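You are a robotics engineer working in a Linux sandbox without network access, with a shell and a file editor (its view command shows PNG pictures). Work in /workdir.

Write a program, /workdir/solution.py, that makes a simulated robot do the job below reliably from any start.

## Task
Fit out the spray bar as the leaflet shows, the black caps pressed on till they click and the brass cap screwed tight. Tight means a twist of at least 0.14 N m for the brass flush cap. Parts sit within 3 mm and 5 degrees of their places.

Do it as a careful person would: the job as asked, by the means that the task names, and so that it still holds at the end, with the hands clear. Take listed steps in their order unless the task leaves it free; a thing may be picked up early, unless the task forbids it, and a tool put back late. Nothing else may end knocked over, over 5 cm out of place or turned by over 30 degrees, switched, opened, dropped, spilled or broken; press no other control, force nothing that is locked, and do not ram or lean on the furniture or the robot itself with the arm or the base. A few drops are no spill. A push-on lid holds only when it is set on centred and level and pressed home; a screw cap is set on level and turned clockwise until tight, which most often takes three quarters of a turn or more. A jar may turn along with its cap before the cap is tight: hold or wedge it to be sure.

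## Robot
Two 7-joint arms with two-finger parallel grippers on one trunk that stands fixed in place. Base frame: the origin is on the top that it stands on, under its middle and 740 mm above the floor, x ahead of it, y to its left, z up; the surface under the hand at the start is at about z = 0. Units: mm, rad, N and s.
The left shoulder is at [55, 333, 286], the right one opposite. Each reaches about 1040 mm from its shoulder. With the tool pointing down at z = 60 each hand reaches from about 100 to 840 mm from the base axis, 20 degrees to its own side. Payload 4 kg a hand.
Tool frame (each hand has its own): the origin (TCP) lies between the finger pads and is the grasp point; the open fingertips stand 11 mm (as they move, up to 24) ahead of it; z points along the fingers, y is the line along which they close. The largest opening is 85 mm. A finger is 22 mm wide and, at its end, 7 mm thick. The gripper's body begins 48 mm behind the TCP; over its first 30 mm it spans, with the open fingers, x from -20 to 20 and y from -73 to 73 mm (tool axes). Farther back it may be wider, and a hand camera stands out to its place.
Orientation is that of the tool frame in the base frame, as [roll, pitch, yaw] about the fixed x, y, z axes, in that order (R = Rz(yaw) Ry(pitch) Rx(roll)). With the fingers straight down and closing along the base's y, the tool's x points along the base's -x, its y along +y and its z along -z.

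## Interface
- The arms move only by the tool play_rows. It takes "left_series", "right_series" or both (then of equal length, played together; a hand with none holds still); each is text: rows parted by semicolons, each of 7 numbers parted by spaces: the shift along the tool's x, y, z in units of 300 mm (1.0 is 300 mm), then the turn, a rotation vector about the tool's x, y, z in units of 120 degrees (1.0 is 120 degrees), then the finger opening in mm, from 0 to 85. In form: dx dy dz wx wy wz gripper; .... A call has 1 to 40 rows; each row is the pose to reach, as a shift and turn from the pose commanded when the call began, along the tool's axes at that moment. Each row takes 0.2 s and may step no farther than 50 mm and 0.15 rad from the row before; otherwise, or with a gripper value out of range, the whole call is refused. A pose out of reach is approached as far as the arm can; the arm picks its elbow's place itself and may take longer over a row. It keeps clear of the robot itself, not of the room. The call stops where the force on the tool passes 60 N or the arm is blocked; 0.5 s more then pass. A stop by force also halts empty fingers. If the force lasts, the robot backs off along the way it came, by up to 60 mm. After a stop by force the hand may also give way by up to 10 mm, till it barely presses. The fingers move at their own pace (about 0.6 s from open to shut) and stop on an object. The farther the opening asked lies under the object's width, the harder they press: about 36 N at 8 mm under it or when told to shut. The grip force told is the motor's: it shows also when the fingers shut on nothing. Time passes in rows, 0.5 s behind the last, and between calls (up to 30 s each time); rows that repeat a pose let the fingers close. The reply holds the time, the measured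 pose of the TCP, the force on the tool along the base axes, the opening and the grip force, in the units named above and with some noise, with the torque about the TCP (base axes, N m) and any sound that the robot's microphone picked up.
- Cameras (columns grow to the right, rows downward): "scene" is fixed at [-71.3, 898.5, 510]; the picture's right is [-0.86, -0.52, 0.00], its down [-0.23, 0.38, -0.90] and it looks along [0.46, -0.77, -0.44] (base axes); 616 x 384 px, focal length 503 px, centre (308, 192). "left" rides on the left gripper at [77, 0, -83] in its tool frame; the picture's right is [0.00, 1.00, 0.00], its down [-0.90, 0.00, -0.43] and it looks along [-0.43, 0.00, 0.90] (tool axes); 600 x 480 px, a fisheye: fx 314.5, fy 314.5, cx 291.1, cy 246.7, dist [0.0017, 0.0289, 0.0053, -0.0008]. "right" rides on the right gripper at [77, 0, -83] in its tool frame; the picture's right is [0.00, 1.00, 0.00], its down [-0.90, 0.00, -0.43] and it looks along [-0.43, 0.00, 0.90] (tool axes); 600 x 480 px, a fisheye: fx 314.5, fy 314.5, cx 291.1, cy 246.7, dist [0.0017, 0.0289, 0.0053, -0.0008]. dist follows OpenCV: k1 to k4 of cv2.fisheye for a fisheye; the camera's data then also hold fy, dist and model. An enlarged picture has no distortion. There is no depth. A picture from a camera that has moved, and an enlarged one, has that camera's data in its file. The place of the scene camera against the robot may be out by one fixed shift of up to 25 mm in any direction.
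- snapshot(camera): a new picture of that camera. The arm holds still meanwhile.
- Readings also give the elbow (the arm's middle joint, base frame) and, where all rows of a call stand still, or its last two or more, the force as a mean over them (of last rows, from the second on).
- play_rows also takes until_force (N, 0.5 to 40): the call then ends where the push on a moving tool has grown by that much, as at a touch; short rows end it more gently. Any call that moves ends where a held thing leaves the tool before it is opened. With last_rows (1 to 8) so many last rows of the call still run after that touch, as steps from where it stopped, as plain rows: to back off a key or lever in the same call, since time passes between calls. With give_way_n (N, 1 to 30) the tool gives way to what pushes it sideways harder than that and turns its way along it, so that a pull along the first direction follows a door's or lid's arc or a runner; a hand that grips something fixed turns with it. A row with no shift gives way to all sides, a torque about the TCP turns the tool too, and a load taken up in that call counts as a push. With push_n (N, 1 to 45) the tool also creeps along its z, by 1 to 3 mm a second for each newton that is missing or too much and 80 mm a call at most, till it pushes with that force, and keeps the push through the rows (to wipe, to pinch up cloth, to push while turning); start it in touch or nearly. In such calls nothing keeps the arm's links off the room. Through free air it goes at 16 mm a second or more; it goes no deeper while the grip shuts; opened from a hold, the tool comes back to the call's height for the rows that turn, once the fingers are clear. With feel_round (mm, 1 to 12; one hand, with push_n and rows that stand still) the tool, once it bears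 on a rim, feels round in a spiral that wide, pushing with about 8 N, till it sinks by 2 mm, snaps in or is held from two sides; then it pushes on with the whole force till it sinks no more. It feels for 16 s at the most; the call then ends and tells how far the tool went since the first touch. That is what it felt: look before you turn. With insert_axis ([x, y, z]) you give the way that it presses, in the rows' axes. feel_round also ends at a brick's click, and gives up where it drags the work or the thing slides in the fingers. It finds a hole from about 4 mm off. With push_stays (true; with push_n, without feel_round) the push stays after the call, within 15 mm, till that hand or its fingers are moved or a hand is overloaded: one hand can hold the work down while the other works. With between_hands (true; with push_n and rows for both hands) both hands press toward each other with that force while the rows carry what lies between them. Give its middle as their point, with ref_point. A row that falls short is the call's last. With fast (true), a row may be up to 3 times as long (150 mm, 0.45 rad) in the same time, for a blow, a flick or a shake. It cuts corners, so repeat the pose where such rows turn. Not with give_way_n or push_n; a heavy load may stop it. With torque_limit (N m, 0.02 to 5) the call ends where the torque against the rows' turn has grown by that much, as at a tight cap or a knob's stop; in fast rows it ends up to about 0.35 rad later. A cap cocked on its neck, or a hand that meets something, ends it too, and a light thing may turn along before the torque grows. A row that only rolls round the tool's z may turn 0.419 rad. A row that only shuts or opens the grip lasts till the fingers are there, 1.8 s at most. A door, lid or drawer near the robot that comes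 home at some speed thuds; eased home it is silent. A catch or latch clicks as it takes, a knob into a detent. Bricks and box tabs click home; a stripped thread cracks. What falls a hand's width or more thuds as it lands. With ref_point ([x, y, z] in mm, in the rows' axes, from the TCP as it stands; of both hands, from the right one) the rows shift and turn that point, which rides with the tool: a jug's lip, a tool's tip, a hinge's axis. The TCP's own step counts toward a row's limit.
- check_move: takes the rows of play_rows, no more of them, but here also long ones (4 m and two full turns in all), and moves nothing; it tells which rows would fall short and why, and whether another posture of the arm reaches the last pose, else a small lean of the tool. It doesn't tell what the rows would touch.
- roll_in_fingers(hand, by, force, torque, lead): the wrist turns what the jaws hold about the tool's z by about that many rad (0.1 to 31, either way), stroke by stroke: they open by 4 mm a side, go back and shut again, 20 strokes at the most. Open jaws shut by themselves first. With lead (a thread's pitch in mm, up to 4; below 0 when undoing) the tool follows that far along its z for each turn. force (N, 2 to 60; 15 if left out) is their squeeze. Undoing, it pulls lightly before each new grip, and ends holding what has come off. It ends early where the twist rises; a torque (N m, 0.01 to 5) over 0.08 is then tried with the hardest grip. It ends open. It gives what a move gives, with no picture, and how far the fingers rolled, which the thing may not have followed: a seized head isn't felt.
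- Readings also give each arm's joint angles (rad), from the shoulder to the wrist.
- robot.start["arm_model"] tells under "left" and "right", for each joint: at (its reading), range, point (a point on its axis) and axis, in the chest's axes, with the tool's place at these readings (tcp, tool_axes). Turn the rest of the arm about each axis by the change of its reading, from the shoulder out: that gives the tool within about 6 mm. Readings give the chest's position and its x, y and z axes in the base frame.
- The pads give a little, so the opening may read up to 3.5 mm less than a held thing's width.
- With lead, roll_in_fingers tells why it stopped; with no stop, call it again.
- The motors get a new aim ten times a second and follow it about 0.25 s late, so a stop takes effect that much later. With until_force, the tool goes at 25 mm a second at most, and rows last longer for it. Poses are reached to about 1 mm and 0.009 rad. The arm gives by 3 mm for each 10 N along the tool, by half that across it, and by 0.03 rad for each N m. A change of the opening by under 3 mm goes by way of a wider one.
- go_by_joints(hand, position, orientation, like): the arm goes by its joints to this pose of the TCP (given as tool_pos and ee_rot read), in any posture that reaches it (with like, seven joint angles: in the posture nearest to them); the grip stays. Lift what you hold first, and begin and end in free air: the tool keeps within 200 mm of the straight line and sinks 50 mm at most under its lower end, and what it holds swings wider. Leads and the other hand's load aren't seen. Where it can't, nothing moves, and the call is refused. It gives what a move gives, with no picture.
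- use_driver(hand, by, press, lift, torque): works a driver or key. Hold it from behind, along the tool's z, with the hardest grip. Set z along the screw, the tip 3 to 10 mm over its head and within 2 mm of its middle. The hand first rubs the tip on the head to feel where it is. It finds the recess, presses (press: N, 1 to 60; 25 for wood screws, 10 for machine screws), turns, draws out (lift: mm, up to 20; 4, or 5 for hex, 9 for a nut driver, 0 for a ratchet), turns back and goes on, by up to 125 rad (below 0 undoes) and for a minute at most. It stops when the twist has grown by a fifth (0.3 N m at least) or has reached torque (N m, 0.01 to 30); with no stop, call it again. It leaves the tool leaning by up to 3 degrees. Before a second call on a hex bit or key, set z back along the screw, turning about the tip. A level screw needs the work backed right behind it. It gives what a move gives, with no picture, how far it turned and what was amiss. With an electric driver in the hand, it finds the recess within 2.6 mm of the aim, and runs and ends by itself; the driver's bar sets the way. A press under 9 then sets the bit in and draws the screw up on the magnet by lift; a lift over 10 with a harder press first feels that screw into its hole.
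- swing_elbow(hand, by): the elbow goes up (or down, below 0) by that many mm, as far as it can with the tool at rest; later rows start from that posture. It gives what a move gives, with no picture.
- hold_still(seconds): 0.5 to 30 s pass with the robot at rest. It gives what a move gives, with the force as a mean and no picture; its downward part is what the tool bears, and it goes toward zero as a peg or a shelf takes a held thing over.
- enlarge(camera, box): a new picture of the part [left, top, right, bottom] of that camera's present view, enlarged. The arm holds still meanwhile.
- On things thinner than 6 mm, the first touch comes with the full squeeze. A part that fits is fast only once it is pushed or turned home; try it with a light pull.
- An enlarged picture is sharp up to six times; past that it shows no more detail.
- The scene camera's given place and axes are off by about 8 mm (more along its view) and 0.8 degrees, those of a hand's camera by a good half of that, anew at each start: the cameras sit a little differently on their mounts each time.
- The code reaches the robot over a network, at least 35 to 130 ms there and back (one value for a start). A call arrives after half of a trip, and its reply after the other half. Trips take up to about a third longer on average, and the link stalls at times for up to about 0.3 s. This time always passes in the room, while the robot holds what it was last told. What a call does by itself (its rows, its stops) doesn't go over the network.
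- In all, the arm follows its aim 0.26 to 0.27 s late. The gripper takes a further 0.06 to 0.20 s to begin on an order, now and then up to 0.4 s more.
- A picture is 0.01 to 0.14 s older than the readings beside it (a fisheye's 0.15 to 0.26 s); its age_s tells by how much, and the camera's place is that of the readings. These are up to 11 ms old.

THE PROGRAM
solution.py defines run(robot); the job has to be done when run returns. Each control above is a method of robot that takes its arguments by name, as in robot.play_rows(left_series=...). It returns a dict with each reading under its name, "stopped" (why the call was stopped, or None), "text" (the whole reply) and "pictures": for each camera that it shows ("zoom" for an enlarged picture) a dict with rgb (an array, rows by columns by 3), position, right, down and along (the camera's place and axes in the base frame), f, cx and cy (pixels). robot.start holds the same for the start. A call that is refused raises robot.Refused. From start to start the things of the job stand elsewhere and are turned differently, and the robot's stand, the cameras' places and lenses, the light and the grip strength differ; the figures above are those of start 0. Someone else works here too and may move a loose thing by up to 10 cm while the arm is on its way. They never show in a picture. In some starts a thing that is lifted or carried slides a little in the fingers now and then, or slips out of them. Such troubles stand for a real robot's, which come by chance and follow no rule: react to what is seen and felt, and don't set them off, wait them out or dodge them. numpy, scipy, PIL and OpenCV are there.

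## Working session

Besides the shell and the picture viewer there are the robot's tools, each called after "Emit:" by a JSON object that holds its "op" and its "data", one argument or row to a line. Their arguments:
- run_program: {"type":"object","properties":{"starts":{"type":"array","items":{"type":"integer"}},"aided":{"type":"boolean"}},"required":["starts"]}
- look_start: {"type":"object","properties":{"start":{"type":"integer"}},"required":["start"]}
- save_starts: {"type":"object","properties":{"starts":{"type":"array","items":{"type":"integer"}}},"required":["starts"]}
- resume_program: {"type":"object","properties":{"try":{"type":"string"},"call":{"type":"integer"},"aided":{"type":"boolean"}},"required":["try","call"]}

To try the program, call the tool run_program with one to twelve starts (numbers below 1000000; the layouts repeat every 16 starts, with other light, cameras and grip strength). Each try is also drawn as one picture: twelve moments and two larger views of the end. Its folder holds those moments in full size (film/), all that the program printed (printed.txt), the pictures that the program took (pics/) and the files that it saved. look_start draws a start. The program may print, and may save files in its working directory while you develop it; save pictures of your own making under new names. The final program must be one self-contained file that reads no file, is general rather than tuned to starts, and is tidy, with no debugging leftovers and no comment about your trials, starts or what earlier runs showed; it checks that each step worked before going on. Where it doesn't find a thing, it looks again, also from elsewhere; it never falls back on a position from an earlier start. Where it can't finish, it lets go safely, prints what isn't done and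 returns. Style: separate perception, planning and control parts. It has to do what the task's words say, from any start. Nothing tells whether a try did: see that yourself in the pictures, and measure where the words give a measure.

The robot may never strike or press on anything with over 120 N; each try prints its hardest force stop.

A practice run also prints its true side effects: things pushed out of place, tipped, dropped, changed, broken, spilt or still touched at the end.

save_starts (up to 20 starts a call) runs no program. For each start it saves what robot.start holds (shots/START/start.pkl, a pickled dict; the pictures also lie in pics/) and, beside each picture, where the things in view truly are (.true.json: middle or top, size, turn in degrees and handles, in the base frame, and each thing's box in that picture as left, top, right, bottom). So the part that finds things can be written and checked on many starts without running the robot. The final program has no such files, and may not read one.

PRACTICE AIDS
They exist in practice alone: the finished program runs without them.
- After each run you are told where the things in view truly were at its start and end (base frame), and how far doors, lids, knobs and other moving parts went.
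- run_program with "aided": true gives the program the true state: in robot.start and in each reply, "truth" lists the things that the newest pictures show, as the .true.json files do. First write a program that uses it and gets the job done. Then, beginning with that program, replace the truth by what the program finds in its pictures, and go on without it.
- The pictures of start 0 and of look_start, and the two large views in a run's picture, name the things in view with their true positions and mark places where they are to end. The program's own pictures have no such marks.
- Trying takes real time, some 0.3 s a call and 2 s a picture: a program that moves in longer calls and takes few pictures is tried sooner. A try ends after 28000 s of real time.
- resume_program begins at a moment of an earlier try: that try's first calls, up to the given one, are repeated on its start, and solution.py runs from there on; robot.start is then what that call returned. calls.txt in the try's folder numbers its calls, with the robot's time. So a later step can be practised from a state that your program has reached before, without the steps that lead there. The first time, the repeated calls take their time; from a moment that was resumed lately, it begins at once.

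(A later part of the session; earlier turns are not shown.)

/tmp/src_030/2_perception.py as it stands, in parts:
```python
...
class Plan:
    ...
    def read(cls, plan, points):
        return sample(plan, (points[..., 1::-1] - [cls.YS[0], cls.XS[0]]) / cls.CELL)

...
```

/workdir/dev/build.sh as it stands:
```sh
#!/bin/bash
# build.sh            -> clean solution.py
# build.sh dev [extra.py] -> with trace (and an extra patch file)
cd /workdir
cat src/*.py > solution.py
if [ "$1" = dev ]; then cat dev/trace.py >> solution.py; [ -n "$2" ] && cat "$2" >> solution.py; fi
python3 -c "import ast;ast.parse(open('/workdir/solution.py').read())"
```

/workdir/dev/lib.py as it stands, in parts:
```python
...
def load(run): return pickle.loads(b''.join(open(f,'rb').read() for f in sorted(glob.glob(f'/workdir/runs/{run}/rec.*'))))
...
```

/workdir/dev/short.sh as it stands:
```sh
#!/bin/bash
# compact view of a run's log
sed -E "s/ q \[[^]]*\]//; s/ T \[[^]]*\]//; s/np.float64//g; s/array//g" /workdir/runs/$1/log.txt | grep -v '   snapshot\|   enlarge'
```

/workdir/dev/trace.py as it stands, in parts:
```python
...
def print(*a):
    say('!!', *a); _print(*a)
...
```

```bash
cd /workdir; dev/build.sh; dev/short.sh 031_start1002 | awk '/examine/{c++} c>=4 && c<=8' | cut -c1-260 | head -130; grep calibrate runs/031_start1002/log.txt
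```

```text
> examine (strainer[290.  201.6   0. ][0. 0. 1.], 'left')
123   t=185.1 play l 3  [290.8 271.  157.6] [90.  -0.1 -0. ] F [-0.8, -0.2, -0.2] w 50.0 0.0 
      locate Fit(part=strainer[290.  201.5   0. ][-0. -0.  1.], quality=0.9345518946647644) 0.5s
< plan ('left', Grasp(hand='left', pose=[291.9 198.3  45.8][120. -10.   0.], held=strainer[ 4.3  0.  45.8][-0.17  0.   -0.98], width=19.5, opening=33.5, way_out=([0., 0., 1.])), Placing(pose=[214.2 148.9  90.1][450. -10.   0.], port=2)) 0.5s
127   t=190.3 play l 6  [291.8 195.8  82.6] [120.1  -9.9   0.2] F [0.1, -0.7, -0.2] w 34.2 0.0 
      locate Fit(part=strainer[290.  201.8  -0. ][-0.  0.  1.], quality=0.8998516798019409) 0.7s
129   t=193.4 play l 8 {'until_force': 5} [292.6 196.7  48.9] [120.1  -9.9   0.2] F [-0.3, 0.0, 0.0] w 34.2 0.0 
130   t=194.7 play l 1  [292.6 196.6  49. ] [120.2  -9.9  -0.3] F [0.0, -0.6, 1.1] w 19.2 40.9 
      fit_held_part q 0.82 shift [-0.79  0.29  1.23] tilt [-0.   -0.01  0.  ] 0.2s
      gauge_held_part excess 1.5 0.2s
132   t=196.1 play l 2  [293.2 196.3  94.8] [120.  -10.1  -0. ] F [0.0, -0.3, -0.6] w 19.2 40.6 
134   t=199.5 play l 11  [218.  148.2 121.6] [90.  -9.9  0.1] F [0.7, -0.2, -0.3] w 19.2 41.1 
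      fit_held_part q 0.91 shift [0.06 0.35 0.51] tilt [-0.02 -0.01  0.  ] 0.2s
> seat (strainer[ 4.5  0.  46.5][-0.17  0.   -0.99], Placing(pose=[214.2 148.9  90.8][450. -10.   0.], port=2), ([214.25, 152.64,  63.4 ]), ([-0.68,  1.77, -2.33]))
136   t=200.9 play l 2 {'until_force': 5} [213.7 147.6 115.6] [90.  -9.8 -0. ] F [1.3, 0.1, -0.5] w 19.2 40.9 
137   t=201.8 play l 1 {'until_force': 5} [214.3 146.8 114.5] [90.  -9.9  0.1] F [0.5, -0.1, 0.6] w 19.2 40.7 
138   t=202.6 play l 1 {'until_force': 5} [215.1 147.6 114.8] [90.  -9.8 -0. ] F [0.4, -0.5, -0.9] w 19.2 40.5 
139   t=205.3 play l 9 {'until_force': 9} [214.8 147.2  92.8] [ 90.1 -10.   -0.2] F [0.8, 0.1, -0.2] w 19.2 40.9 {'stopped': 'row 9 : the force on the tool ch'}
  LETGO left strainer 2 foot-port [ 0.   0.  43.9] F [ 0.8  0.1 -0.2] yaw 90 lean -10
140   t=206.4 play l 1  [214.7 147.2  92.7] [ 90.1 -10.   -0.2] F [-0.7, -0.4, -0.5] w 28.0 0.0 
141   t=207.5 play l 2  [213.8 146.6 142.8] [90.1 -9.8 -0.4] F [0.6, -0.2, 1.1] w 28.0 0.0 
      fit_on_port Fit(part=strainer[214.3 152.6  43.7][ 0.01 -0.    1.  ], quality=0.8606733679771423) 0.1s
> examine (strainer[ 92.2 513.9   0. ][0. 0. 1.], 'left')
144   t=211.9 play l 16  [ 48.1 562.6 160.7] [130.2  -0.3   0. ] F [0.0, 0.3, -0.8] w 50.1 0.0 
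      locate Fit(part=strainer[ 93.7 512.5  -0. ][ 0. -0.  1.], quality=0.9330421686172485) 0.6s
< plan ('left', Grasp(hand='left', pose=[ 99.4 517.4  45.3][220. -20.   0.], held=strainer[ 8.4  0.  45.1][-0.34  0.   -0.94], width=19.5, opening=33.5, way_out=([0., 0., 1.])), Placing(pose=[216.1 237.3  89.6][465. -20.   0.], port=0)) 0.4s
148   t=218.7 play l 14  [ 99.9 518.7  82.2] [-139.8  -20.1   -0.1] F [-0.3, 0.1, -0.3] w 33.7 0.1 
      locate Fit(part=strainer[ 93.8 512.5  -0. ][-0. -0.  1.], quality=0.9608648419380188) 0.7s
150   t=221.9 play l 8 {'until_force': 5} [102.7 519.9  49. ] [-139.9  -20.    -0.1] F [-0.1, 0.3, 0.0] w 33.7 0.0 
151   t=223.0 play l 1  [103.4 521.3  51.3] [-139.9  -19.9   -0.1] F [1.1, 1.2, 7.6] w 0.1 31.5 
152   t=224.7 play l 1  [103.3 521.3  51.4] [-139.9  -20.    -0.1] F [-0.4, 0.4, -0.3] w 34.0 0.1 
!! Trying again: the fingers missed the strainer
153   t=225.8 play l 1  [103.4 521.4  51.4] [-139.9  -20.    -0.1] F [0.2, 0.2, 0.7] w 39.8 0.1 
154   t=227.4 play l 5  [102.3 520.  148.8] [-139.9  -19.9   -0.1] F [0.5, -0.1, -0.5] w 39.8 0.0 
155   t=228.9 play l 4  [101.1 518.6 232.1] [-139.9  -19.9   -0.1] F [-0.5, -0.2, -0.3] w 39.8 0.1 
> examine (strainer[363.1 537.4   0. ][0. 0. 1.], 'left')
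158   t=232.3 play l 7  [314.2 495.3 157.5] [-139.8    0.    -0.2] F [-0.5, 0.0, -0.4] w 50.1 0.1 
      locate Fit(part=strainer[339.1 537.8   6.2][0.97 0.14 0.19], quality=0.7918579578399658) 0.6s
< plan ('left', Grasp(hand='left', pose=[376.9 543.3  28.2][188. -30.   0.], held=strainer[-22.    0.   38.2][ 0.76  0.   -0.66], width=19.5, opening=33.5, way_out=([0., 0., 1.])), Placing(pose=[207.1  48.1  85.9][600.  49.   0.], port=4)) 0.3s
162   t=238.3 play l 7  [379.2 544.7  65.7] [-172.   -29.7    0.3] F [-0.6, -0.3, 1.1] w 33.9 0.1 
      locate Fit(part=strainer[340.6 538.    6.2][0.97 0.14 0.19], quality=0.9320539832115173) 0.7s
164   t=241.5 play l 8 {'until_force': 5} [380.4 544.5  28.8] [-171.2  -30.3   -0.1] F [0.2, -1.2, -0.5] w 33.9 0.0 
165   t=242.8 play l 1  [380.4 544.5  28.9] [-171.2  -30.3   -0.1] F [0.4, 0.4, 0.4] w 18.9 40.8 
      fit_held_part q 0.77 shift [-0.61  0.02  0.16] tilt [ 0.01 -0.    0.01] 0.1s
      gauge_held_part excess 0.2 0.1s
167   t=244.3 play l 2  [380.9 544.8  74.8] [-171.2  -30.3   -0.1] F [-0.2, 0.4, -0.1] w 18.9 41.2 
169   t=251.7 play l 20  [210.7  50.8 115.7] [-119.9   48.9    0.2] F [0.0, 0.7, -0.4] w 18.9 40.5 
      fit_held_part q 0.82 shift [-0.44  0.02  0.26] tilt [ 0.01 -0.    0.01] 0.2s
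> seat (strainer[-21.5   0.   37. ][ 0.75  0.   -0.66], Placing(pose=[207.5  48.8  84.8][600.  49.   0.], port=4), ([214.34,  60.64,  63.4 ]), ([ 0.19,  0.59, -3.  ]))
171   t=253.1 play l 2 {'until_force': 5} [207.1  46.9 108.3] [-119.9   49.     0.3] F [1.1, 0.6, 0.8] w 18.9 40.9 
172   t=254.0 play l 1 {'until_force': 5} [207.5  48.2 109.2] [-119.6   48.5   -0.1] F [-0.3, 0.3, 0.3] w 18.9 40.9 
173   t=256.4 play l 9 {'until_force': 9} [207.   47.6  89. ] [-119.9   49.3    0.1] F [0.2, 1.5, 7.1] w 18.9 40.4 
  LETGO left strainer 4 foot-port [-0.1 -0.3 45.6] F [0.2 1.5 7.1] yaw -120 lean 49
174   t=257.9 play l 1  [207.   47.5  88.9] [-120.    49.3   -0. ] F [0.7, -0.1, 0.0] w 28.8 0.1 
175   t=259.2 play l 3  [207.5  48.9 136.1] [-120.    49.1    0.1] F [-0.4, 0.7, 0.2] w 28.8 0.0 
      fit_on_port Fit(part=strainer[214.3  60.7  46.2][-0.01  0.02  1.  ], quality=0.8388972878456116) 0.1s
> examine (strainer[100.4 497.2   0. ][0. 0. 1.], 'left')
178   t=267.5 play l 35  [ 47.4 540.5 158.1] [140.1   0.   -0. ] F [-0.8, -0.7, 0.2] w 50.1 0.0 
      locate Fit(part=strainer[101.4 497.9  -0. ][-0.  0.  1.], quality=0.923735499382019) 0.6s
< plan ('left', Grasp(hand='left', pose=[106.2 503.7  45.3][230. -20.   0.], held=strainer[ 8.4  0.  45.1][-0.34  0.   -0.94], width=19.5, opening=33.5, way_out=([0., 0., 1.])), Placing(pose=[216.1 237.3  89.6][465. -20.   0.], port=0)) 0.3s
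182   t=274.0 play l 14  [108.  502.2  82.5] [-129.8  -20.3   -0.3] F [0.1, 0.2, -0.3] w 33.7 0.0 
      locate Fit(part=strainer[101.2 497.8  -0. ][-0. -0.  1.], quality=0.9590214490890503) 0.6s
184   t=277.1 play l 8 {'until_force': 5} [107.8 506.3  47.7] [-129.9  -19.9   -0. ] F [-0.1, -1.1, 0.1] w 33.7 0.0 
185   t=278.4 play l 1  [107.9 506.4  47.8] [-129.9  -19.8   -0. ] F [-0.9, -1.2, 0.5] w 19.2 40.8 
      fit_held_part q 0.90 shift [ 0.11 -0.19  0.43] tilt [-0.01  0.    0.01] 0.1s
      gauge_held_part excess 0.7 0.1s
187   t=279.8 play l 2  [106.9 505.9  91.5] [-129.9  -19.9   -0. ] F [-0.3, -0.3, -0.8] w 19.2 41.2 
189   t=285.6 play l 23  [218.6 240.5 123.8] [105.1 -19.6  -0.2] F [0.2, -0.1, -0.2] w 19.2 40.1 
      fit_held_part q 0.90 shift [-0.37 -0.16  0.81] tilt [-0.02  0.    0.01] 0.2s
> seat (strainer[ 8.2 -0.  45.5][-0.34 -0.   -0.94], Placing(pose=[216.2 237.2  89.9][465. -20.   0.], port=0), ([214.16, 244.64,  63.4 ]), ([-1.15,  2.02, -2.07]))
191   t=287.2 play l 3 {'until_force': 5} [215.9 235.5 112.9] [105.1 -19.7  -0.2] F [0.7, -0.9, 0.4] w 19.2 40.6 
192   t=288.1 play l 1 {'until_force': 5} [218.1 234.7 113.8] [105.1 -20.1   0. ] F [0.0, 0.0, -0.6] w 19.2 40.9 
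193   t=289.0 play l 1 {'until_force': 5} [216.9 234.4 113.7] [105.  -19.5   0.3] F [-0.2, 0.7, -0.7] w 19.2 40.5 
194   t=291.4 play l 9 {'until_force': 9} [218.  234.9  91.8] [105.1 -20.2   0. ] F [0.3, 0.6, 4.6] w 19.2 40.3 
  LETGO left strainer 0 foot-port [ 0.6  0.  44.2] F [0.3 0.6 4.6] yaw 105 lean -20
195   t=293.4 play l 1  [217.9 235.   91.8] [105.1 -20.1   0. ] F [0.7, -0.4, 0.5] w 29.2 0.1 
196   t=294.4 play l 2  [217.1 236.7 139.5] [105.1 -19.9  -0.1] F [-0.7, -0.1, 0.0] w 29.2 0.1 
      fit_on_port Fit(part=strainer[214.2 244.7  44.1][0.03 0.01 1.  ], quality=0.8246035575866699) 0.1s
199   t=296.6 play l 5  [212.2  90.5 157.4] [105.1  -0.4   0. ] F [-0.3, -0.7, -0.7] w 29.2 0.1 
      fit_on_port Fit(part=strainer[214.3 106.6  43.5][0.01 0.   1.  ], quality=0.8169915676116943) 0.1s
      fit_on_port Fit(part=strainer[214.3  60.7  44.1][ 0.   -0.01  1.  ], quality=0.8749336004257202) 0.1s
202   t=300.3 play l 12  [224.  201.5 159.2] [25.   0.2 -0.4] F [0.0, -0.6, -0.4] w 29.2 0.0 
      fit_on_port Fit(part=strainer[214.2 244.6  44.2][ 0.01 -0.01  1.  ], quality=0.8279501795768738) 0.1s
      fit_on_port Fit(part=strainer[214.2 198.6  44.7][-0.01 -0.01  1.  ], quality=0.7953771948814392) 0.1s
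      fit_on_port Fit(part=strainer[214.3 152.6  44.6][-0.01 -0.01  1.  ], quality=0.7962354421615601) 0.1s
STATE 1 after call 203
> examine (red tip[308.3  13.9   0. ][0. 0. 1.], 'left')
205   t=302.8 play l 6  [371.3  43.3 152. ] [25.1 -0.3  0.3] F [1.0, 0.0, 0.1] w 50.0 0.2 
      locate Fit(part=red tip[307.1  11.6   0. ][-0.  0.  1.], quality=0.9318872690200806) 0.5s
< plan ('left', Grasp(hand='left', pose=[307.1  11.6  35.3][25.  0.  0.], held=red tip[ 0.   0.  35.3][ 0.  0. -1.], width=12.7, opening=26.7, way_out=([0., 0., 1.])), Placing(pose=[214.3  60.6 102.3][450.   0.   0.], port=4)) 0.5s
209   t=307.6 play l 4  [305.    9.8  73.5] [25.1  0.2 -0.1] F [0.4, -0.6, -0.2] w 27.2 0.1 
      locate Fit(part=red tip[307.   11.3  -0. ][-0. -0.  1.], quality=0.9028952717781067) 0.7s
211   t=310.9 play l 8 {'until_force': 5} [306.2  12.6  38.7] [25.1 -0.3 -0.1] F [0.3, -0.7, 0.4] w 27.2 0.0 
212   t=312.1 play l 1  [306.2  12.6  38.8] [25.  -0.3 -0.2] F [0.2, -0.2, -0.4] w 12.9 41.2 
      fit_held_part q 1.00 shift [-0.56 -0.02  0.88] tilt [-0. -0.  0.] 0.2s
      gauge_held_part excess 1.1 0.2s
214   t=313.6 play l 2  [306.5  12.7  83.9] [25.1 -0.3 -0.2] F [0.0, -0.3, -1.1] w 12.9 40.4 
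216   t=318.2 play l 16  [213.6  61.4 121.5] [89.8 -0.3  0.2] F [-0.5, 0.1, 0.0] w 12.9 40.4 
      fit_held_part q 0.99 shift [-0.57 -0.04  0.98] tilt [-0.01 -0.    0.  ] 0.2s
> seat (red tip[ 1.2 -0.  36. ][-0.  0. -1.], Placing(pose=[214.3  61.6 103. ][450.  -0.   0.], port=4), ([214.34,  60.64,  63.4 ]), ([-0.25,  1.37, -2.85]))
218   t=319.7 play l 2 {'until_force': 5} [215.5  60.3 115.1] [90.3 -0.3  0.2] F [0.7, 0.3, -0.8] w 12.9 40.2 
219   t=320.6 play l 1 {'until_force': 5} [214.5  59.4 115.5] [89.8 -0.6 -0.3] F [0.1, 0.6, -0.6] w 12.9 41.2 
220   t=321.5 play l 1 {'until_force': 5} [214.   60.6 114.3] [89.8 -0.3  0.2] F [0.3, -0.8, -0.2] w 12.9 41.2 
221   t=323.1 play l 5 {'until_force': 9} [214.5  60.9 105.5] [90.4  0.1 -0.1] F [-0.7, 1.2, 6.5] w 12.9 41.1 
  LETGO left red tip 4 foot-port [-0.   0.4 66.7] F [-0.7  1.2  6.5] yaw 90 lean 0
222   t=325.5 play l 1  [214.4  61.1 105.5] [90.3  0.1 -0.1] F [0.3, 0.1, 0.0] w 21.8 0.0 
223   t=326.7 play l 2  [215.   61.8 153.8] [90.3  0.3 -0.1] F [1.3, 0.0, 0.8] w 21.8 0.0 
      fit_on_port Fit(part=red tip[214.2  60.7  67.9][-0.01 -0.    1.  ], quality=0.8951383233070374) 0.1s
      calibrate (array([ 3.1 , -5.64,  4.86,  6.54,  3.02, -0.76]), Bar[214.44 131.  ] 1.5732, np.float64(0.21)) 1.0s
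      calibrate (array([ 3.05, -5.81,  4.87,  5.64,  3.18, -0.75]), Bar[214.47 130.98] 4.7144, np.float64(0.23)) 1.0s
      calibrate (array([  0.99,   0.47, -14.29,   6.99,  -2.12, -10.51]), Bar[214.27 129.64] 4.7134, np.float64(0.25)) 2.2s
```

```bash
cd /workdir; dev/short.sh 031_start1002 | grep -B12 -A3 -m1 "fingers missed" | cut -c1-250; ls dev; cat dev/stats.py; grep -c "fingers missed" runs/*/printed.txt | grep -v ":0"
```

```text
104   t=160.9 play r 2  [215.2 104.6 137.5] [-90.   -0.1   0.4] F [0.0, -0.2, 0.0] w 27.8 0.1 
      fit_on_port Fit(part=strainer[214.5 108.   44.1][-0. -0.  1.], quality=0.8006937503814697) 0.1s
> examine (strainer[314.  284.9   0. ][0. 0. 1.], 'left')
107   t=165.2 play r 15  [ 371.1 -442.5  377.9] [-89.9   0.3  -0.2] F [1.3, -0.5, 0.3] w 27.8 0.1 
109   t=167.4 play l 7  [311.8 355.7 158.1] [90.1  0.1  0. ] F [0.6, 0.3, 0.6] w 50.7 0.1 
      locate Fit(part=strainer[313.9 285.    0. ][-0. -0.  1.], quality=0.9341464638710022) 0.7s
< plan ('left', Grasp(hand='left', pose=[313.9 281.3  45.8][ 90. -10.   0.], held=strainer[ 4.3  0.  45.8][-0.17  0.   -0.98], width=19.5, opening=33.5, way_out=([0., 0., 1.])), Placing(pose=[214.2 148.9  90.1][450. -10.   0.], port=2)) 0.6s
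113   t=172.6 play l 4  [315.7 279.3  84.2] [ 90.  -10.1  -0. ] F [0.0, -0.6, -0.1] w 33.1 0.0 
      locate Fit(part=strainer[313.9 285.2  -0. ][0. 0. 1.], quality=0.9260354042053223) 0.7s
115   t=175.9 play l 8 {'until_force': 5} [314.2 279.6  46.9] [ 90. -10.  -0.] F [-0.6, 0.1, 0.2] w 33.1 0.0 
116   t=177.1 play l 1  [314.2 279.6  46.9] [ 90. -10.  -0.] F [0.5, 0.5, 0.1] w 0.0 29.9 
117   t=178.4 play l 1  [314.2 279.6  46.9] [ 90. -10.  -0.] F [-0.2, 0.3, 0.7] w 33.9 0.1 
!! Trying again: the fingers missed the strainer
118   t=179.4 play l 1  [314.2 279.6  46.8] [ 90. -10.  -0.] F [-0.3, -0.6, -0.3] w 40.3 0.1 
119   t=181.1 play l 5  [314.6 277.7 153.7] [ 90.  -10.   -0.1] F [-0.3, 0.5, -0.3] w 40.3 0.0 
120   t=182.7 play l 4  [314.6 279.1 231.8] [ 90.1 -10.   -0.1] F [0.6, 1.0, 0.2] w 40.3 0.1 
base.py
build.sh
cal1.py
cal2.py
cal3.py
cal8.pkl
col.py
e1.py
e2.py
e3.py
e4.py
e5.py
e6.py
e7.py
e8.py
geo.py
lib.py
mont.py
resume.sh
seats.py
short.sh
show.py
stats.py
sub.py
t1.py
t10.py
t11.py
t12.py
t13.py
t14.py
t15.py
t16.py
t17.py
t18.py
t19.py
t2.py
t20.py
t21.py
t22.py
t23.py
t24.py
t25.py
t26.py
t27.py
t28.py
t29.py
t3.py
t30.py
t4.py
t5.py
t6.py
t7.py
t8.py
t9.py
tl.sh
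trace.py
txt.py
x_103.py
x_guard.py
x_resume.py
x_settle.py
x_survey.py
x_twist.py
import sys,re,glob,numpy as np
from collections import defaultdict
Q=defaultdict(list); ev=defaultdict(int)
for pat in sys.argv[1:]:
  for r in sorted(glob.glob(f'/workdir/runs/{pat}')):
    L=open(r+'/log.txt').read().split('\n'); name=r.split('_start')[1]
    for i,s in enumerate(L):
        m=re.search(r'(locate|fit_on_port) Fit\(part=([a-z ]+)\[([^\]]*)\]\[([^\]]*)\], quality=([\d.]+)',s)
        if m: Q[m[1],m[2]].append((float(m[5]),name,i,float(m[3].split()[2])))
        m=re.search(r'fit_held_part q ([\d.]+)',s)
        if m: Q['held',''].append((float(m[1]),name,i,0))
        if 'feel_round' in s: ev['feel',name]+=1
        if 'fall short' in s: ev['short',name]+=1
        if 'go_b' in s: ev['joints',name]+=1
        if 'thud' in s: ev['thud',name]+=1
        if "'stopped'" in s and 'until_force' not in s and 'torque_limit' not in s and 'feel_round' not in s and 'held thing' not in s: print(name,i,s[:260])
        m=re.search(r'LETGO \w+ ([a-z ]+) \d foot-port \[([^\]]*)\]',s)
        if m:
            v=np.array(m[2].split(),float)
            if np.hypot(*v[:2])<8: Q['letgo z',m[1]].append((-v[2],name,i,np.hypot(*v[:2])))
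for k,v in sorted(Q.items()):
    v.sort(); print(k,len(v),'median %.2f'%v[len(v)//2][0],' worst:',' '.join('%.2f@%s:%d'%x[:3] for x in v[:5]), ' z/xy max %.1f'%max(x[3] for x in v))
for kind in ('feel','short','joints','thud'): print(kind,{k[1]:n for k,n in ev.items() if k[0]==kind})
runs/011_start8/printed.txt:1
runs/019_start106/printed.txt:2
runs/030_start1002/printed.txt:1
runs/031_start1002/printed.txt:2
```

```bash
cd /workdir; cat > dev/t31.py <<'EOF'
import pickle, glob, numpy as np
from scipy.spatial.transform import Rotation
np.set_printoptions(precision=2, suppress=True, linewidth=200)
rows=[]
for d in sorted(glob.glob('shots/*/start.pkl'), key=lambda s:int(s.split('/')[1])):
    s=pickle.load(open(d,'rb')); out=[]
    for h in ('left','right'):
        R=Rotation.from_euler('xyz',s[h+'_ee_rot']).as_matrix(); p=s['pictures'][h]
        loc=(np.array(p['position'])-s[h+'_tool_pos'])@R
        A=R.T@np.column_stack([p[k] for k in ('right','down','along')])
        A0=np.array([[0, 1, 0], [-0.9028, 0, -0.43], [-0.43, 0, 0.9028]]).T
        out+= [*loc, *np.degrees(Rotation.from_matrix(A@A0.T).as_rotvec())]
    rows.append(out)
    if len(rows)<=24: print(d.split('/')[1], np.array(out))
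rows=np.array(rows); print(len(rows)); print(rows.mean(0)); print(rows.std(0)); print(rows.min(0)); print(rows.max(0))
EOF
python3 dev/t31.py; grep -h "^> seat" runs/025_*/log.txt | sed -E 's/.*\]\), array\(|.*\]\), \(//' | awk 'NR%8==0' | head -40
```

```text
0 [ 76.9    0.41 -83.1   -0.01   0.02   0.01  76.3   -0.31 -82.5    0.02   0.03  -0.03]
1 [ 76.5    0.31 -83.1   -0.06  -0.1    0.1   76.8   -0.52 -82.1   -0.01  -0.09   0.14]
2 [ 77.4    0.49 -82.8    0.01  -0.05  -0.05  75.84   0.58 -82.25   0.02   0.    -0.02]
3 [ 77.5    0.08 -83.3    0.02  -0.01   0.13  76.3    0.78 -82.4   -0.07   0.02   0.17]
4 [ 77.5   -0.02 -83.2   -0.05  -0.09   0.02  76.84   0.49 -82.45  -0.06  -0.04  -0.01]
5 [ 76.23   0.89 -83.05   0.19  -0.01  -0.06  76.3   -0.59 -82.     0.05  -0.09  -0.07]
6 [ 77.5   -0.5  -83.     0.08   0.01  -0.08  76.34   0.78 -82.15   0.14   0.04   0.01]
7 [ 77.1    0.5  -82.8   -0.08  -0.09  -0.14  76.3   -0.29 -82.2   -0.15  -0.09  -0.13]
8 [ 77.22   0.47 -82.98   0.02  -0.02  -0.06  76.54   0.88 -82.25  -0.03   0.07  -0.07]
9 [ 77.33  -0.53 -83.26   0.08   0.08   0.    77.34   0.49 -82.35   0.05   0.08  -0.04]
10 [ 77.2    0.39 -82.8   -0.02  -0.03   0.09  76.24   0.29 -82.45  -0.03   0.04   0.02]
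11 [ 76.9   -0.62 -82.7    0.07  -0.12  -0.01  77.7    0.29 -82.4    0.05  -0.13  -0.09]
12 [ 77.3   -0.29 -82.9   -0.06   0.01  -0.03  77.1    0.7  -82.    -0.     0.01  -0.13]
13 [ 76.6   -0.4  -83.1   -0.05  -0.05   0.08  77.44  -0.03 -82.46   0.05  -0.02   0.05]
14 [ 76.9    0.61 -82.6   -0.01  -0.08  -0.05  76.4   -0.2  -82.2    0.02  -0.12  -0.01]
15 [ 76.13  -0.11 -82.85   0.02   0.11  -0.    77.5   -0.77 -82.4    0.01   0.07  -0.09]
16 [ 76.23  -0.53 -83.25  -0.     0.07  -0.01  76.7   -0.58 -81.     0.05   0.    -0.04]
17 [ 76.1   -0.3  -83.     0.04  -0.07   0.01  77.5   -0.61 -82.4    0.03  -0.06   0.07]
18 [ 77.3    0.17 -82.9    0.04   0.03  -0.05  77.2    0.48 -82.4    0.07  -0.01  -0.07]
19 [ 77.3    0.66 -83.3    0.02  -0.08   0.11  76.1    0.21 -82.2   -0.05  -0.05   0.04]
20 [ 76.9    0.39 -82.8   -0.01  -0.05  -0.03  76.2   -0.16 -82.3   -0.01  -0.03  -0.16]
21 [ 76.43   0.56 -82.75   0.1   -0.11   0.02  76.5   -0.49 -82.2   -0.    -0.14  -0.02]
22 [ 77.3    0.37 -83.    -0.05  -0.01   0.15  76.1    0.39 -82.4   -0.01  -0.01   0.09]
23 [ 76.5   -0.7  -82.9   -0.01   0.01   0.06  77.8    0.08 -82.1    0.01  -0.02   0.12]
76
[ 76.93  -0.03 -82.97   0.01  -0.03  -0.    76.88   0.02 -82.3    0.    -0.02  -0.01]
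[0.55 0.46 0.24 0.06 0.07 0.07 0.62 0.5  0.23 0.06 0.07 0.07]
[ 76.1   -0.86 -83.4   -0.11  -0.21  -0.15  75.8   -0.78 -82.8   -0.15  -0.18  -0.16]
[ 79.     0.89 -81.8    0.19   0.11   0.18  78.24   0.92 -81.     0.14   0.13   0.17]
[-0.24,  0.64,  0.06]))
[-0.11,  0.37, -0.32]))
[-0.38, -0.84,  0.17]))
[ 0.43, -0.62,  0.41]))
[-0.19, -0.68, -0.52]))
[-0.29, -0.55, -0.43]))
[ 0.72,  1.  , -0.97]))
[ 0.83, -1.47, -1.52]))
[0.12, 0.02, 0.45]))
[-0.84, -0.63, -0.21]))
[0.17, 0.43, 0.32]))
[ 0.34, -0.02, -0.09]))
[-0.53, -0.56, -0.73]))
[-0.42, -1.03, -0.11]))
[-0.01, -0.71,  0.39]))
[-0.04,  0.15,  0.01]))
[ 0.19,  1.01, -0.12]))
[-0.06,  0.73, -0.29]))
[ 1.07,  0.55, -0.49]))
[ 0.64, -0.11, -0.44]))
[-0.19,  0.58,  0.43]))
[-0.49,  0.3 ,  0.51]))
[0.16, 0.26, 0.4 ]))
[-0.04, -0.31, -0.04]))
```

```bash
cd /workdir; cat > dev/t32.py <<'EOF'
import pickle, glob, sys, numpy as np
from scipy.spatial.transform import Rotation
np.set_printoptions(precision=2, suppress=True, linewidth=200)
def load(run): return pickle.loads(b''.join(open(f,'rb').read() for f in sorted(glob.glob(run+'/rec.[0-9]*'))))
for run in sys.argv[1:]:
    start,rec=load(run); rd=dict(start); out={'left':[], 'right':[]}
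    def add(h,p,n):
        R=Rotation.from_euler('xyz',rd[h+'_ee_rot']).as_matrix()
        out[h].append([n,*((np.array(p['position'])-rd[h+'_tool_pos'])@R-[77,0,-82.7]), *rd[h+'_tool_pos']])
    for h in out: add(h,start['pictures'][h],0)
    for n,(name,kw,r) in enumerate(rec,1):
        if isinstance(r,str): continue
        rd.update({k:v for k,v in r.items() if k.startswith(('left_','right_'))})
        if name in('snapshot','enlarge'): add(kw['camera'],list(r['pictures'].values())[0],n)
    for h in out:
        a=np.array(out[h]); print(run[5:],h,len(a),'start',a[0,1:4],'mean',a[:,1:4].mean(0),'std',a[:,1:4].std(0),'min',a[:,1:4].min(0),'max',a[:,1:4].max(0))
        if len(sys.argv)==2: print(a[::4].round(1))
EOF
python3 dev/t32.py runs/031_start1002; python3 dev/t32.py runs/025_start3*
```

```text
031_start1002 left 83 start [-1.  -0.7  2.9] mean [-1.38  0.26  2.93] std [0.41 0.35 0.23] min [-2.31 -0.7   2.37] max [-0.36  0.98  3.88]
[[  0.   -1.   -0.7   2.9 393.7 488.3 306.1]
 [ 46.   -0.9  -0.1   3.1 270.5 149.6 255.3]
 [ 59.   -1.1   0.3   3.2 215.8  75.4 114.2]
 [111.   -1.4   0.4   2.9 311.8 355.7 158.1]
 [125.   -1.5   0.3   2.9 290.8 271.  157.6]
 [142.   -1.4   0.3   3.9 213.8 146.6 142.8]
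 [156.   -1.8  -0.2   3.1 101.1 518.6 232.1]
 [166.   -2.1   0.1   3.1 380.4 544.5  28.9]
 [180.   -1.8   0.3   2.8  47.4 540.5 158.1]
 [197.   -0.7   0.1   2.4 217.1 236.7 139.5]
 [207.   -1.    0.1   2.8 371.3  43.3 152. ]
 [224.   -1.3   0.3   3.5 215.   61.8 153.8]
 [234.   -1.   -0.2   2.9 382.   45.9  38.3]
 [249.   -1.3   0.4   2.8 206.3 -40.1 156.2]
 [266.   -0.9   0.3   2.9 213.3 152.4 153.5]
 [352.   -1.3   0.2   2.8 311.5 171.2  30.4]
 [366.   -0.9   1.    3.  346.2 224.7 154.6]
 [382.   -1.2   0.3   3.  214.2 150.3 130.4]
 [392.   -2.1   0.5   3.2 235.9 395.7  35.7]
 [408.   -0.7   0.3   2.8 487.3 519.  155.2]
 [425.   -1.2   0.5   3.2 218.2 239.4 132.5]]
031_start1002 right 46 start [0.2  0.66 0.2 ] mean [ 0.02 -0.12  0.42] std [0.72 0.43 0.21] min [-1.75 -0.84 -0.02] max [1.41 0.84 0.94]
[[   0.     0.2    0.7    0.2  373.5   45.9  353. ]
 [  28.     1.1    0.7    0.4  265.2  104.3  254.9]
 [  41.     0.3   -0.4    0.4  209.2  179.3  114.3]
 [  84.    -1.    -0.2    0.7  214.5  195.3  138.6]
 [  94.    -0.7   -0.2    0.5  375.3  107.5   44.2]
 [ 273.     0.2    0.1    0.2  262.6 -207.6  155.1]
 [ 290.    -0.9   -0.2    0.2  215.   241.6  149.4]
 [ 301.    -0.7   -0.7    0.4  383.3 -270.6   36.7]
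 [ 316.     0.    -0.1    0.4  213.2  187.7  156.2]
 [ 326.     0.2    0.8    0.6  174.    91.3   32. ]
 [ 437.    -0.4    0.7    0.3  200.8 -145.6  151.2]
 [ 454.     0.8   -0.4    0.8  215.2   18.3  139. ]]
025_start300 left 29 start [ 0.2  -0.17 -0.3 ] mean [ 0.14  0.27 -0.23] std [0.29 0.33 0.17] min [-0.56 -0.45 -0.53] max [0.77 0.81 0.11]
025_start300 right 90 start [0.1 0.8 0.3] mean [-0.19 -0.16  0.23] std [0.49 0.38 0.2 ] min [-1.31 -0.91 -0.29] max [0.8  0.85 0.7 ]
025_start301 left 74 start [-0.7 -0.4 -0.3] mean [ 0.01 -0.13 -0.29] std [0.32 0.48 0.2 ] min [-0.7  -0.98 -1.18] max [0.89 0.85 0.2 ]
025_start301 right 47 start [ 0.3  -0.37  0.3 ] mean [-0.38 -0.32  0.29] std [0.33 0.35 0.23] min [-1.16 -1.08 -0.33] max [0.3  0.78 0.85]
025_start302 left 53 start [-0.8   0.22 -0.2 ] mean [-0.07 -0.44 -0.34] std [0.32 0.36 0.23] min [-0.8  -1.07 -0.86] max [0.67 0.5  0.3 ]
025_start302 right 72 start [-0.   -0.48  0.3 ] mean [-0.38 -0.    0.37] std [0.47 0.45 0.21] min [-1.12 -0.86 -0.15] max [0.91 0.97 0.85]
025_start303 left 69 start [-0.1   0.98 -0.2 ] mean [-0.43 -0.04 -0.22] std [0.56 0.35 0.18] min [-1.17 -0.88 -0.7 ] max [1.03 0.98 0.24]
025_start303 right 52 start [ 0.4  -0.12  1.3 ] mean [1.21 0.62 1.27] std [0.45 0.49 0.2 ] min [ 0.39 -1.04  0.79] max [2.28 1.21 1.7 ]
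025_start304 left 73 start [-0.3  -0.12 -0.4 ] mean [ 0.14 -0.26 -0.29] std [0.3  0.29 0.23] min [-0.63 -0.87 -0.91] max [0.77 0.46 0.52]
025_start304 right 48 start [ 0.8  -0.31  0.3 ] mean [-0.32 -0.26  0.31] std [0.34 0.43 0.23] min [-0.84 -1.   -0.07] max [0.8  0.52 1.15]
025_start305 left 92 start [-0.7   0.26 -0.5 ] mean [-0.3  -0.38 -0.28] std [0.43 0.46 0.2 ] min [-1.3  -1.2  -0.75] max [0.77 0.92 0.15]
025_start305 right 37 start [ 0.  -0.9  0.8] mean [-0.22  0.26  0.47] std [0.78 0.48 0.24] min [-1.27 -0.9  -0.29] max [1.12 1.11 0.93]
025_start306 left 58 start [-0.7   0.07  0.1 ] mean [ 0.06 -0.54 -0.25] std [0.36 0.35 0.21] min [-0.93 -1.22 -1.01] max [0.71 0.65 0.1 ]
025_start306 right 66 start [ 0.24 -0.62  0.35] mean [0.06 0.21 0.48] std [0.63 0.53 0.18] min [-1.46 -0.9  -0.07] max [0.8  1.14 1.07]
025_start307 left 90 start [-0.   -0.48 -0.6 ] mean [-0.2   0.02 -0.23] std [0.45 0.4  0.19] min [-1.03 -0.81 -0.65] max [0.65 0.79 0.66]
025_start307 right 40 start [0.1 0.6 0.2] mean [ 0.26 -0.23  0.39] std [0.39 0.37 0.22] min [-0.87 -1.   -0.1 ] max [1.   0.6  0.89]
025_start308 left 59 start [ 0.57 -0.28 -0.41] mean [ 0.01  0.48 -0.23] std [0.3  0.38 0.22] min [-0.94 -0.68 -0.65] max [0.6  1.42 0.29]
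025_start308 right 62 start [-0.3  0.7  0.6] mean [ 0.38 -0.03  0.49] std [0.61 0.44 0.2 ] min [-1.36 -1.17  0.09] max [1.3  0.91 0.95]
025_start309 left 61 start [ 0.3   0.68 -0.3 ] mean [-0.56  0.28 -0.25] std [0.28 0.3  0.17] min [-1.07 -0.69 -0.65] max [0.3  0.89 0.33]
025_start309 right 62 start [-0.9  -0.18  0.8 ] mean [ 0.07 -0.41  0.48] std [0.38 0.64 0.18] min [-0.9  -1.28  0.1 ] max [1.33 1.08 0.83]
025_start310 left 97 start [ 0.5  0.3 -0.3] mean [-0.35  0.06 -0.3 ] std [0.32 0.34 0.2 ] min [-1.17 -1.08 -0.94] max [0.5  0.68 0.28]
025_start310 right 49 start [-0.5  0.   0.4] mean [-0.03  0.44  0.2 ] std [0.38 0.37 0.19] min [-0.7  -0.54 -0.3 ] max [0.77 1.04 0.61]
025_start311 left 80 start [-0.3   0.28 -0.3 ] mean [-0.3  -0.27 -0.26] std [0.28 0.34 0.24] min [-0.92 -1.28 -0.68] max [0.37 0.43 0.51]
025_start311 right 46 start [-0.5 -0.4  0.3] mean [-0.13  0.03  0.2 ] std [0.47 0.4  0.16] min [-0.9  -1.17 -0.09] max [0.8  0.88 0.5 ]
```

```bash
cd /workdir; cat > dev/t33.py <<'EOF'
import pickle, glob, sys, numpy as np
from scipy.spatial.transform import Rotation
np.set_printoptions(precision=2, suppress=True, linewidth=200)
def load(run): return pickle.loads(b''.join(open(f,'rb').read() for f in sorted(glob.glob(run+'/rec.[0-9]*'))))
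ALL={}
for run in sys.argv[1:]:
    start,rec=load(run); rd=dict(start); out={'left':[], 'right':[]}
    def add(h,p,n):
        R=Rotation.from_euler('xyz',rd[h+'_ee_rot']).as_matrix()
        u,_,vt=np.linalg.svd(np.column_stack([p[k] for k in('right','down','along')]))
        Rc=u@vt@np.array([[0, 1, 0], [-0.9028, 0, -0.43], [-0.43, 0, 0.9028]])
        out[h].append((Rc,np.array(p['position'])-rd[h+'_tool_pos']-Rc@[77,0,-82.7],np.array(rd[h+'_tool_pos']),np.array(rd[h+'_joint angles']),R))
    for h in out: add(h,start['pictures'][h],0)
    for n,(name,kw,r) in enumerate(rec,1):
        if isinstance(r,str): continue
        rd.update({k:v for k,v in r.items() if k.startswith(('left_','right_'))})
        if name in('snapshot','enlarge'): add(kw['camera'],list(r['pictures'].values())[0],n)
    ALL[run]=out
    for h in out:
        A=np.vstack([np.c_[o[0],np.eye(3)[:,:2]] for o in out[h]]); b=np.concatenate([o[1] for o in out[h]])
        x=np.linalg.lstsq(A,b,rcond=None)[0]
        m9=np.mean([o[1]@o[0] for o in out[h][:9]],0)
        print(run[5:],h,len(out[h]),'tool',x[:3],'base',x[3:],'res',(A@x-b).reshape(-1,3).std(0),'first9',m9)
pickle.dump(ALL,open('/tmp/offs.pkl','wb'))
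EOF
python3 dev/t33.py runs/031_start1002 runs/025_start3* runs/024_*
```

```text
031_start1002 left 83 tool [-1.6  -0.12  2.88] base [-0.5  -0.34] res [0.21 0.2  0.17] first9 [-1.52  0.1   2.91]
031_start1002 right 46 tool [-0.18 -0.07  0.41] base [-0.34  0.75] res [0.22 0.26 0.19] first9 [ 0.19 -0.23  0.37]
025_start300 left 29 tool [-0.1  -0.05 -0.29] base [-0.48 -0.19] res [0.19 0.14 0.14] first9 [ 0.12  0.15 -0.31]
025_start300 right 90 tool [-0.17  0.02  0.17] base [-0.07  0.64] res [0.19 0.19 0.18] first9 [ 0.31 -0.23  0.21]
025_start301 left 74 tool [-0.13  0.1  -0.31] base [ 0.31 -0.37] res [0.15 0.17 0.24] first9 [-0.05  0.06 -0.38]
025_start301 right 47 tool [-0.14  0.22  0.18] base [-0.66 -0.39] res [0.19 0.24 0.23] first9 [-0.49  0.08  0.15]
025_start302 left 53 tool [-0.15 -0.09 -0.42] base [0.48 0.09] res [0.19 0.19 0.21] first9 [-0.06 -0.13 -0.39]
025_start302 right 72 tool [-0.09 -0.06  0.3 ] base [-0.17 -0.59] res [0.21 0.2  0.17] first9 [-0.39  0.18  0.26]
025_start303 left 69 tool [-0.13 -0.06 -0.31] base [-0.12  0.76] res [0.16 0.2  0.19] first9 [-0.43 -0.08 -0.24]
025_start303 right 52 tool [ 1.21 -0.06  1.27] base [ 0.77 -0.14] res [0.16 0.17 0.2 ] first9 [1.29 0.26 1.1 ]
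025_start304 left 73 tool [-0.12 -0.06 -0.36] base [ 0.31 -0.22] res [0.21 0.2  0.21] first9 [-0.04 -0.12 -0.36]
025_start304 right 48 tool [-0.14 -0.06  0.29] base [-0.5  -0.24] res [0.21 0.2  0.21] first9 [-0.42 -0.19  0.28]
025_start305 left 92 tool [-0.15  0.04 -0.35] base [0.59 0.39] res [0.18 0.19 0.2 ] first9 [-0.19 -0.17 -0.38]
025_start305 right 37 tool [-0.05 -0.02  0.5 ] base [ 0.03 -0.85] res [0.2  0.19 0.15] first9 [-0.4   0.15  0.56]
025_start306 left 58 tool [-0.09  0.03 -0.19] base [ 0.67 -0.22] res [0.2  0.2  0.18] first9 [ 0.15 -0.06 -0.19]
025_start306 right 66 tool [-0.13  0.04  0.5 ] base [-0.43 -0.79] res [0.16 0.18 0.19] first9 [-0.48  0.2   0.47]
025_start307 left 90 tool [-0.15 -0.05 -0.27] base [-0.19 -0.45] res [0.18 0.2  0.18] first9 [-0.14 -0.02 -0.34]
025_start307 right 40 tool [-0.1  -0.03  0.32] base [-0.17  0.47] res [0.2  0.19 0.21] first9 [-0.02 -0.13  0.37]
025_start308 left 59 tool [-0.25  0.02 -0.31] base [-0.72 -0.2 ] res [0.22 0.2  0.19] first9 [-0.43  0.29 -0.45]
025_start308 right 62 tool [-0.14  0.    0.47] base [-0.    0.87] res [0.18 0.2  0.19] first9 [ 0.02 -0.29  0.46]
025_start309 left 61 tool [-0.1   0.04 -0.33] base [-0.29  0.61] res [0.18 0.19 0.16] first9 [-0.33  0.07 -0.27]
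025_start309 right 62 tool [-0.1  -0.02  0.46] base [0.81 0.21] res [0.22 0.18 0.17] first9 [0.07 0.22 0.57]
025_start310 left 97 tool [-0.16  0.   -0.32] base [-0.34  0.34] res [0.17 0.19 0.18] first9 [-0.39  0.07 -0.34]
025_start310 right 49 tool [-0.05  0.07  0.16] base [0.51 0.05] res [0.16 0.24 0.18] first9 [-0.06  0.15  0.1 ]
025_start311 left 80 tool [-0.11 -0.05 -0.3 ] base [0.11 0.31] res [0.21 0.16 0.19] first9 [-0.14 -0.06 -0.34]
025_start311 right 46 tool [-0.15 -0.04  0.16] base [ 0.12 -0.49] res [0.19 0.22 0.2 ] first9 [-0.4   0.26  0.11]
024_start106 left 84 tool [-0.17  0.01 -0.3 ] base [-0.34 -0.54] res [0.24 0.2  0.21] first9 [-0.07  0.31 -0.28]
024_start106 right 40 tool [-0.79  0.03  1.74] base [-0.51  0.41] res [0.21 0.2  0.23] first9 [-0.71 -0.24  1.72]
024_start108 left 35 tool [-0.14  0.06 -0.29] base [ 0.65 -0.33] res [0.16 0.19 0.2 ] first9 [-0.03 -0.38 -0.28]
024_start108 right 84 tool [-0.18 -0.02  0.44] base [-0.36 -0.51] res [0.17 0.22 0.22] first9 [-0.51 -0.21  0.43]
024_start202 left 75 tool [-0.12  0.03 -0.33] base [0.36 0.5 ] res [0.18 0.19 0.2 ] first9 [-0.31 -0.22 -0.29]
024_start202 right 47 tool [-0.1   0.05  0.34] base [ 0.29 -0.51] res [0.18 0.22 0.21] first9 [-0.34  0.21  0.38]
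024_start203 left 61 tool [-0.13 -0.13 -0.32] base [ 0.46 -0.4 ] res [0.17 0.22 0.18] first9 [ 0.12 -0.14 -0.29]
024_start203 right 65 tool [-0.1  -0.2   0.36] base [-0.6  -0.36] res [0.22 0.23 0.2 ] first9 [-0.32 -0.24  0.37]
024_start204 left 37 tool [-0.12  0.01 -0.37] base [0.12 0.68] res [0.17 0.19 0.21] first9 [-0.58  0.12 -0.35]
024_start204 right 83 tool [-0.2   0.03  0.53] base [ 0.62 -0.52] res [0.21 0.19 0.22] first9 [-0.31  0.49  0.59]
024_start209 left 82 tool [-0.15  0.07 -0.29] base [ 0.05 -0.52] res [0.21 0.18 0.2 ] first9 [-0.01  0.2  -0.29]
024_start209 right 57 tool [-0.15  0.04  0.17] base [-0.52  0.12] res [0.2  0.23 0.18] first9 [-0.2  -0.08  0.22]
024_start214 left 96 tool [-0.09 -0.08 -0.31] base [ 0.32 -0.64] res [0.19 0.16 0.19] first9 [ 0.08 -0.13 -0.35]
024_start214 right 46 tool [-0.03 -0.13  0.53] base [-0.64 -0.1 ] res [0.22 0.23 0.19] first9 [-0.16 -0.31  0.63]
024_start215 left 76 tool [-0.13 -0.15 -0.25] base [-0.13  0.37] res [0.16 0.2  0.2 ] first9 [-0.3  -0.12 -0.28]
024_start215 right 50 tool [-0.14 -0.07  0.19] base [ 0.53 -0.16] res [0.18 0.2  0.21] first9 [-0.2   0.17  0.16]
```

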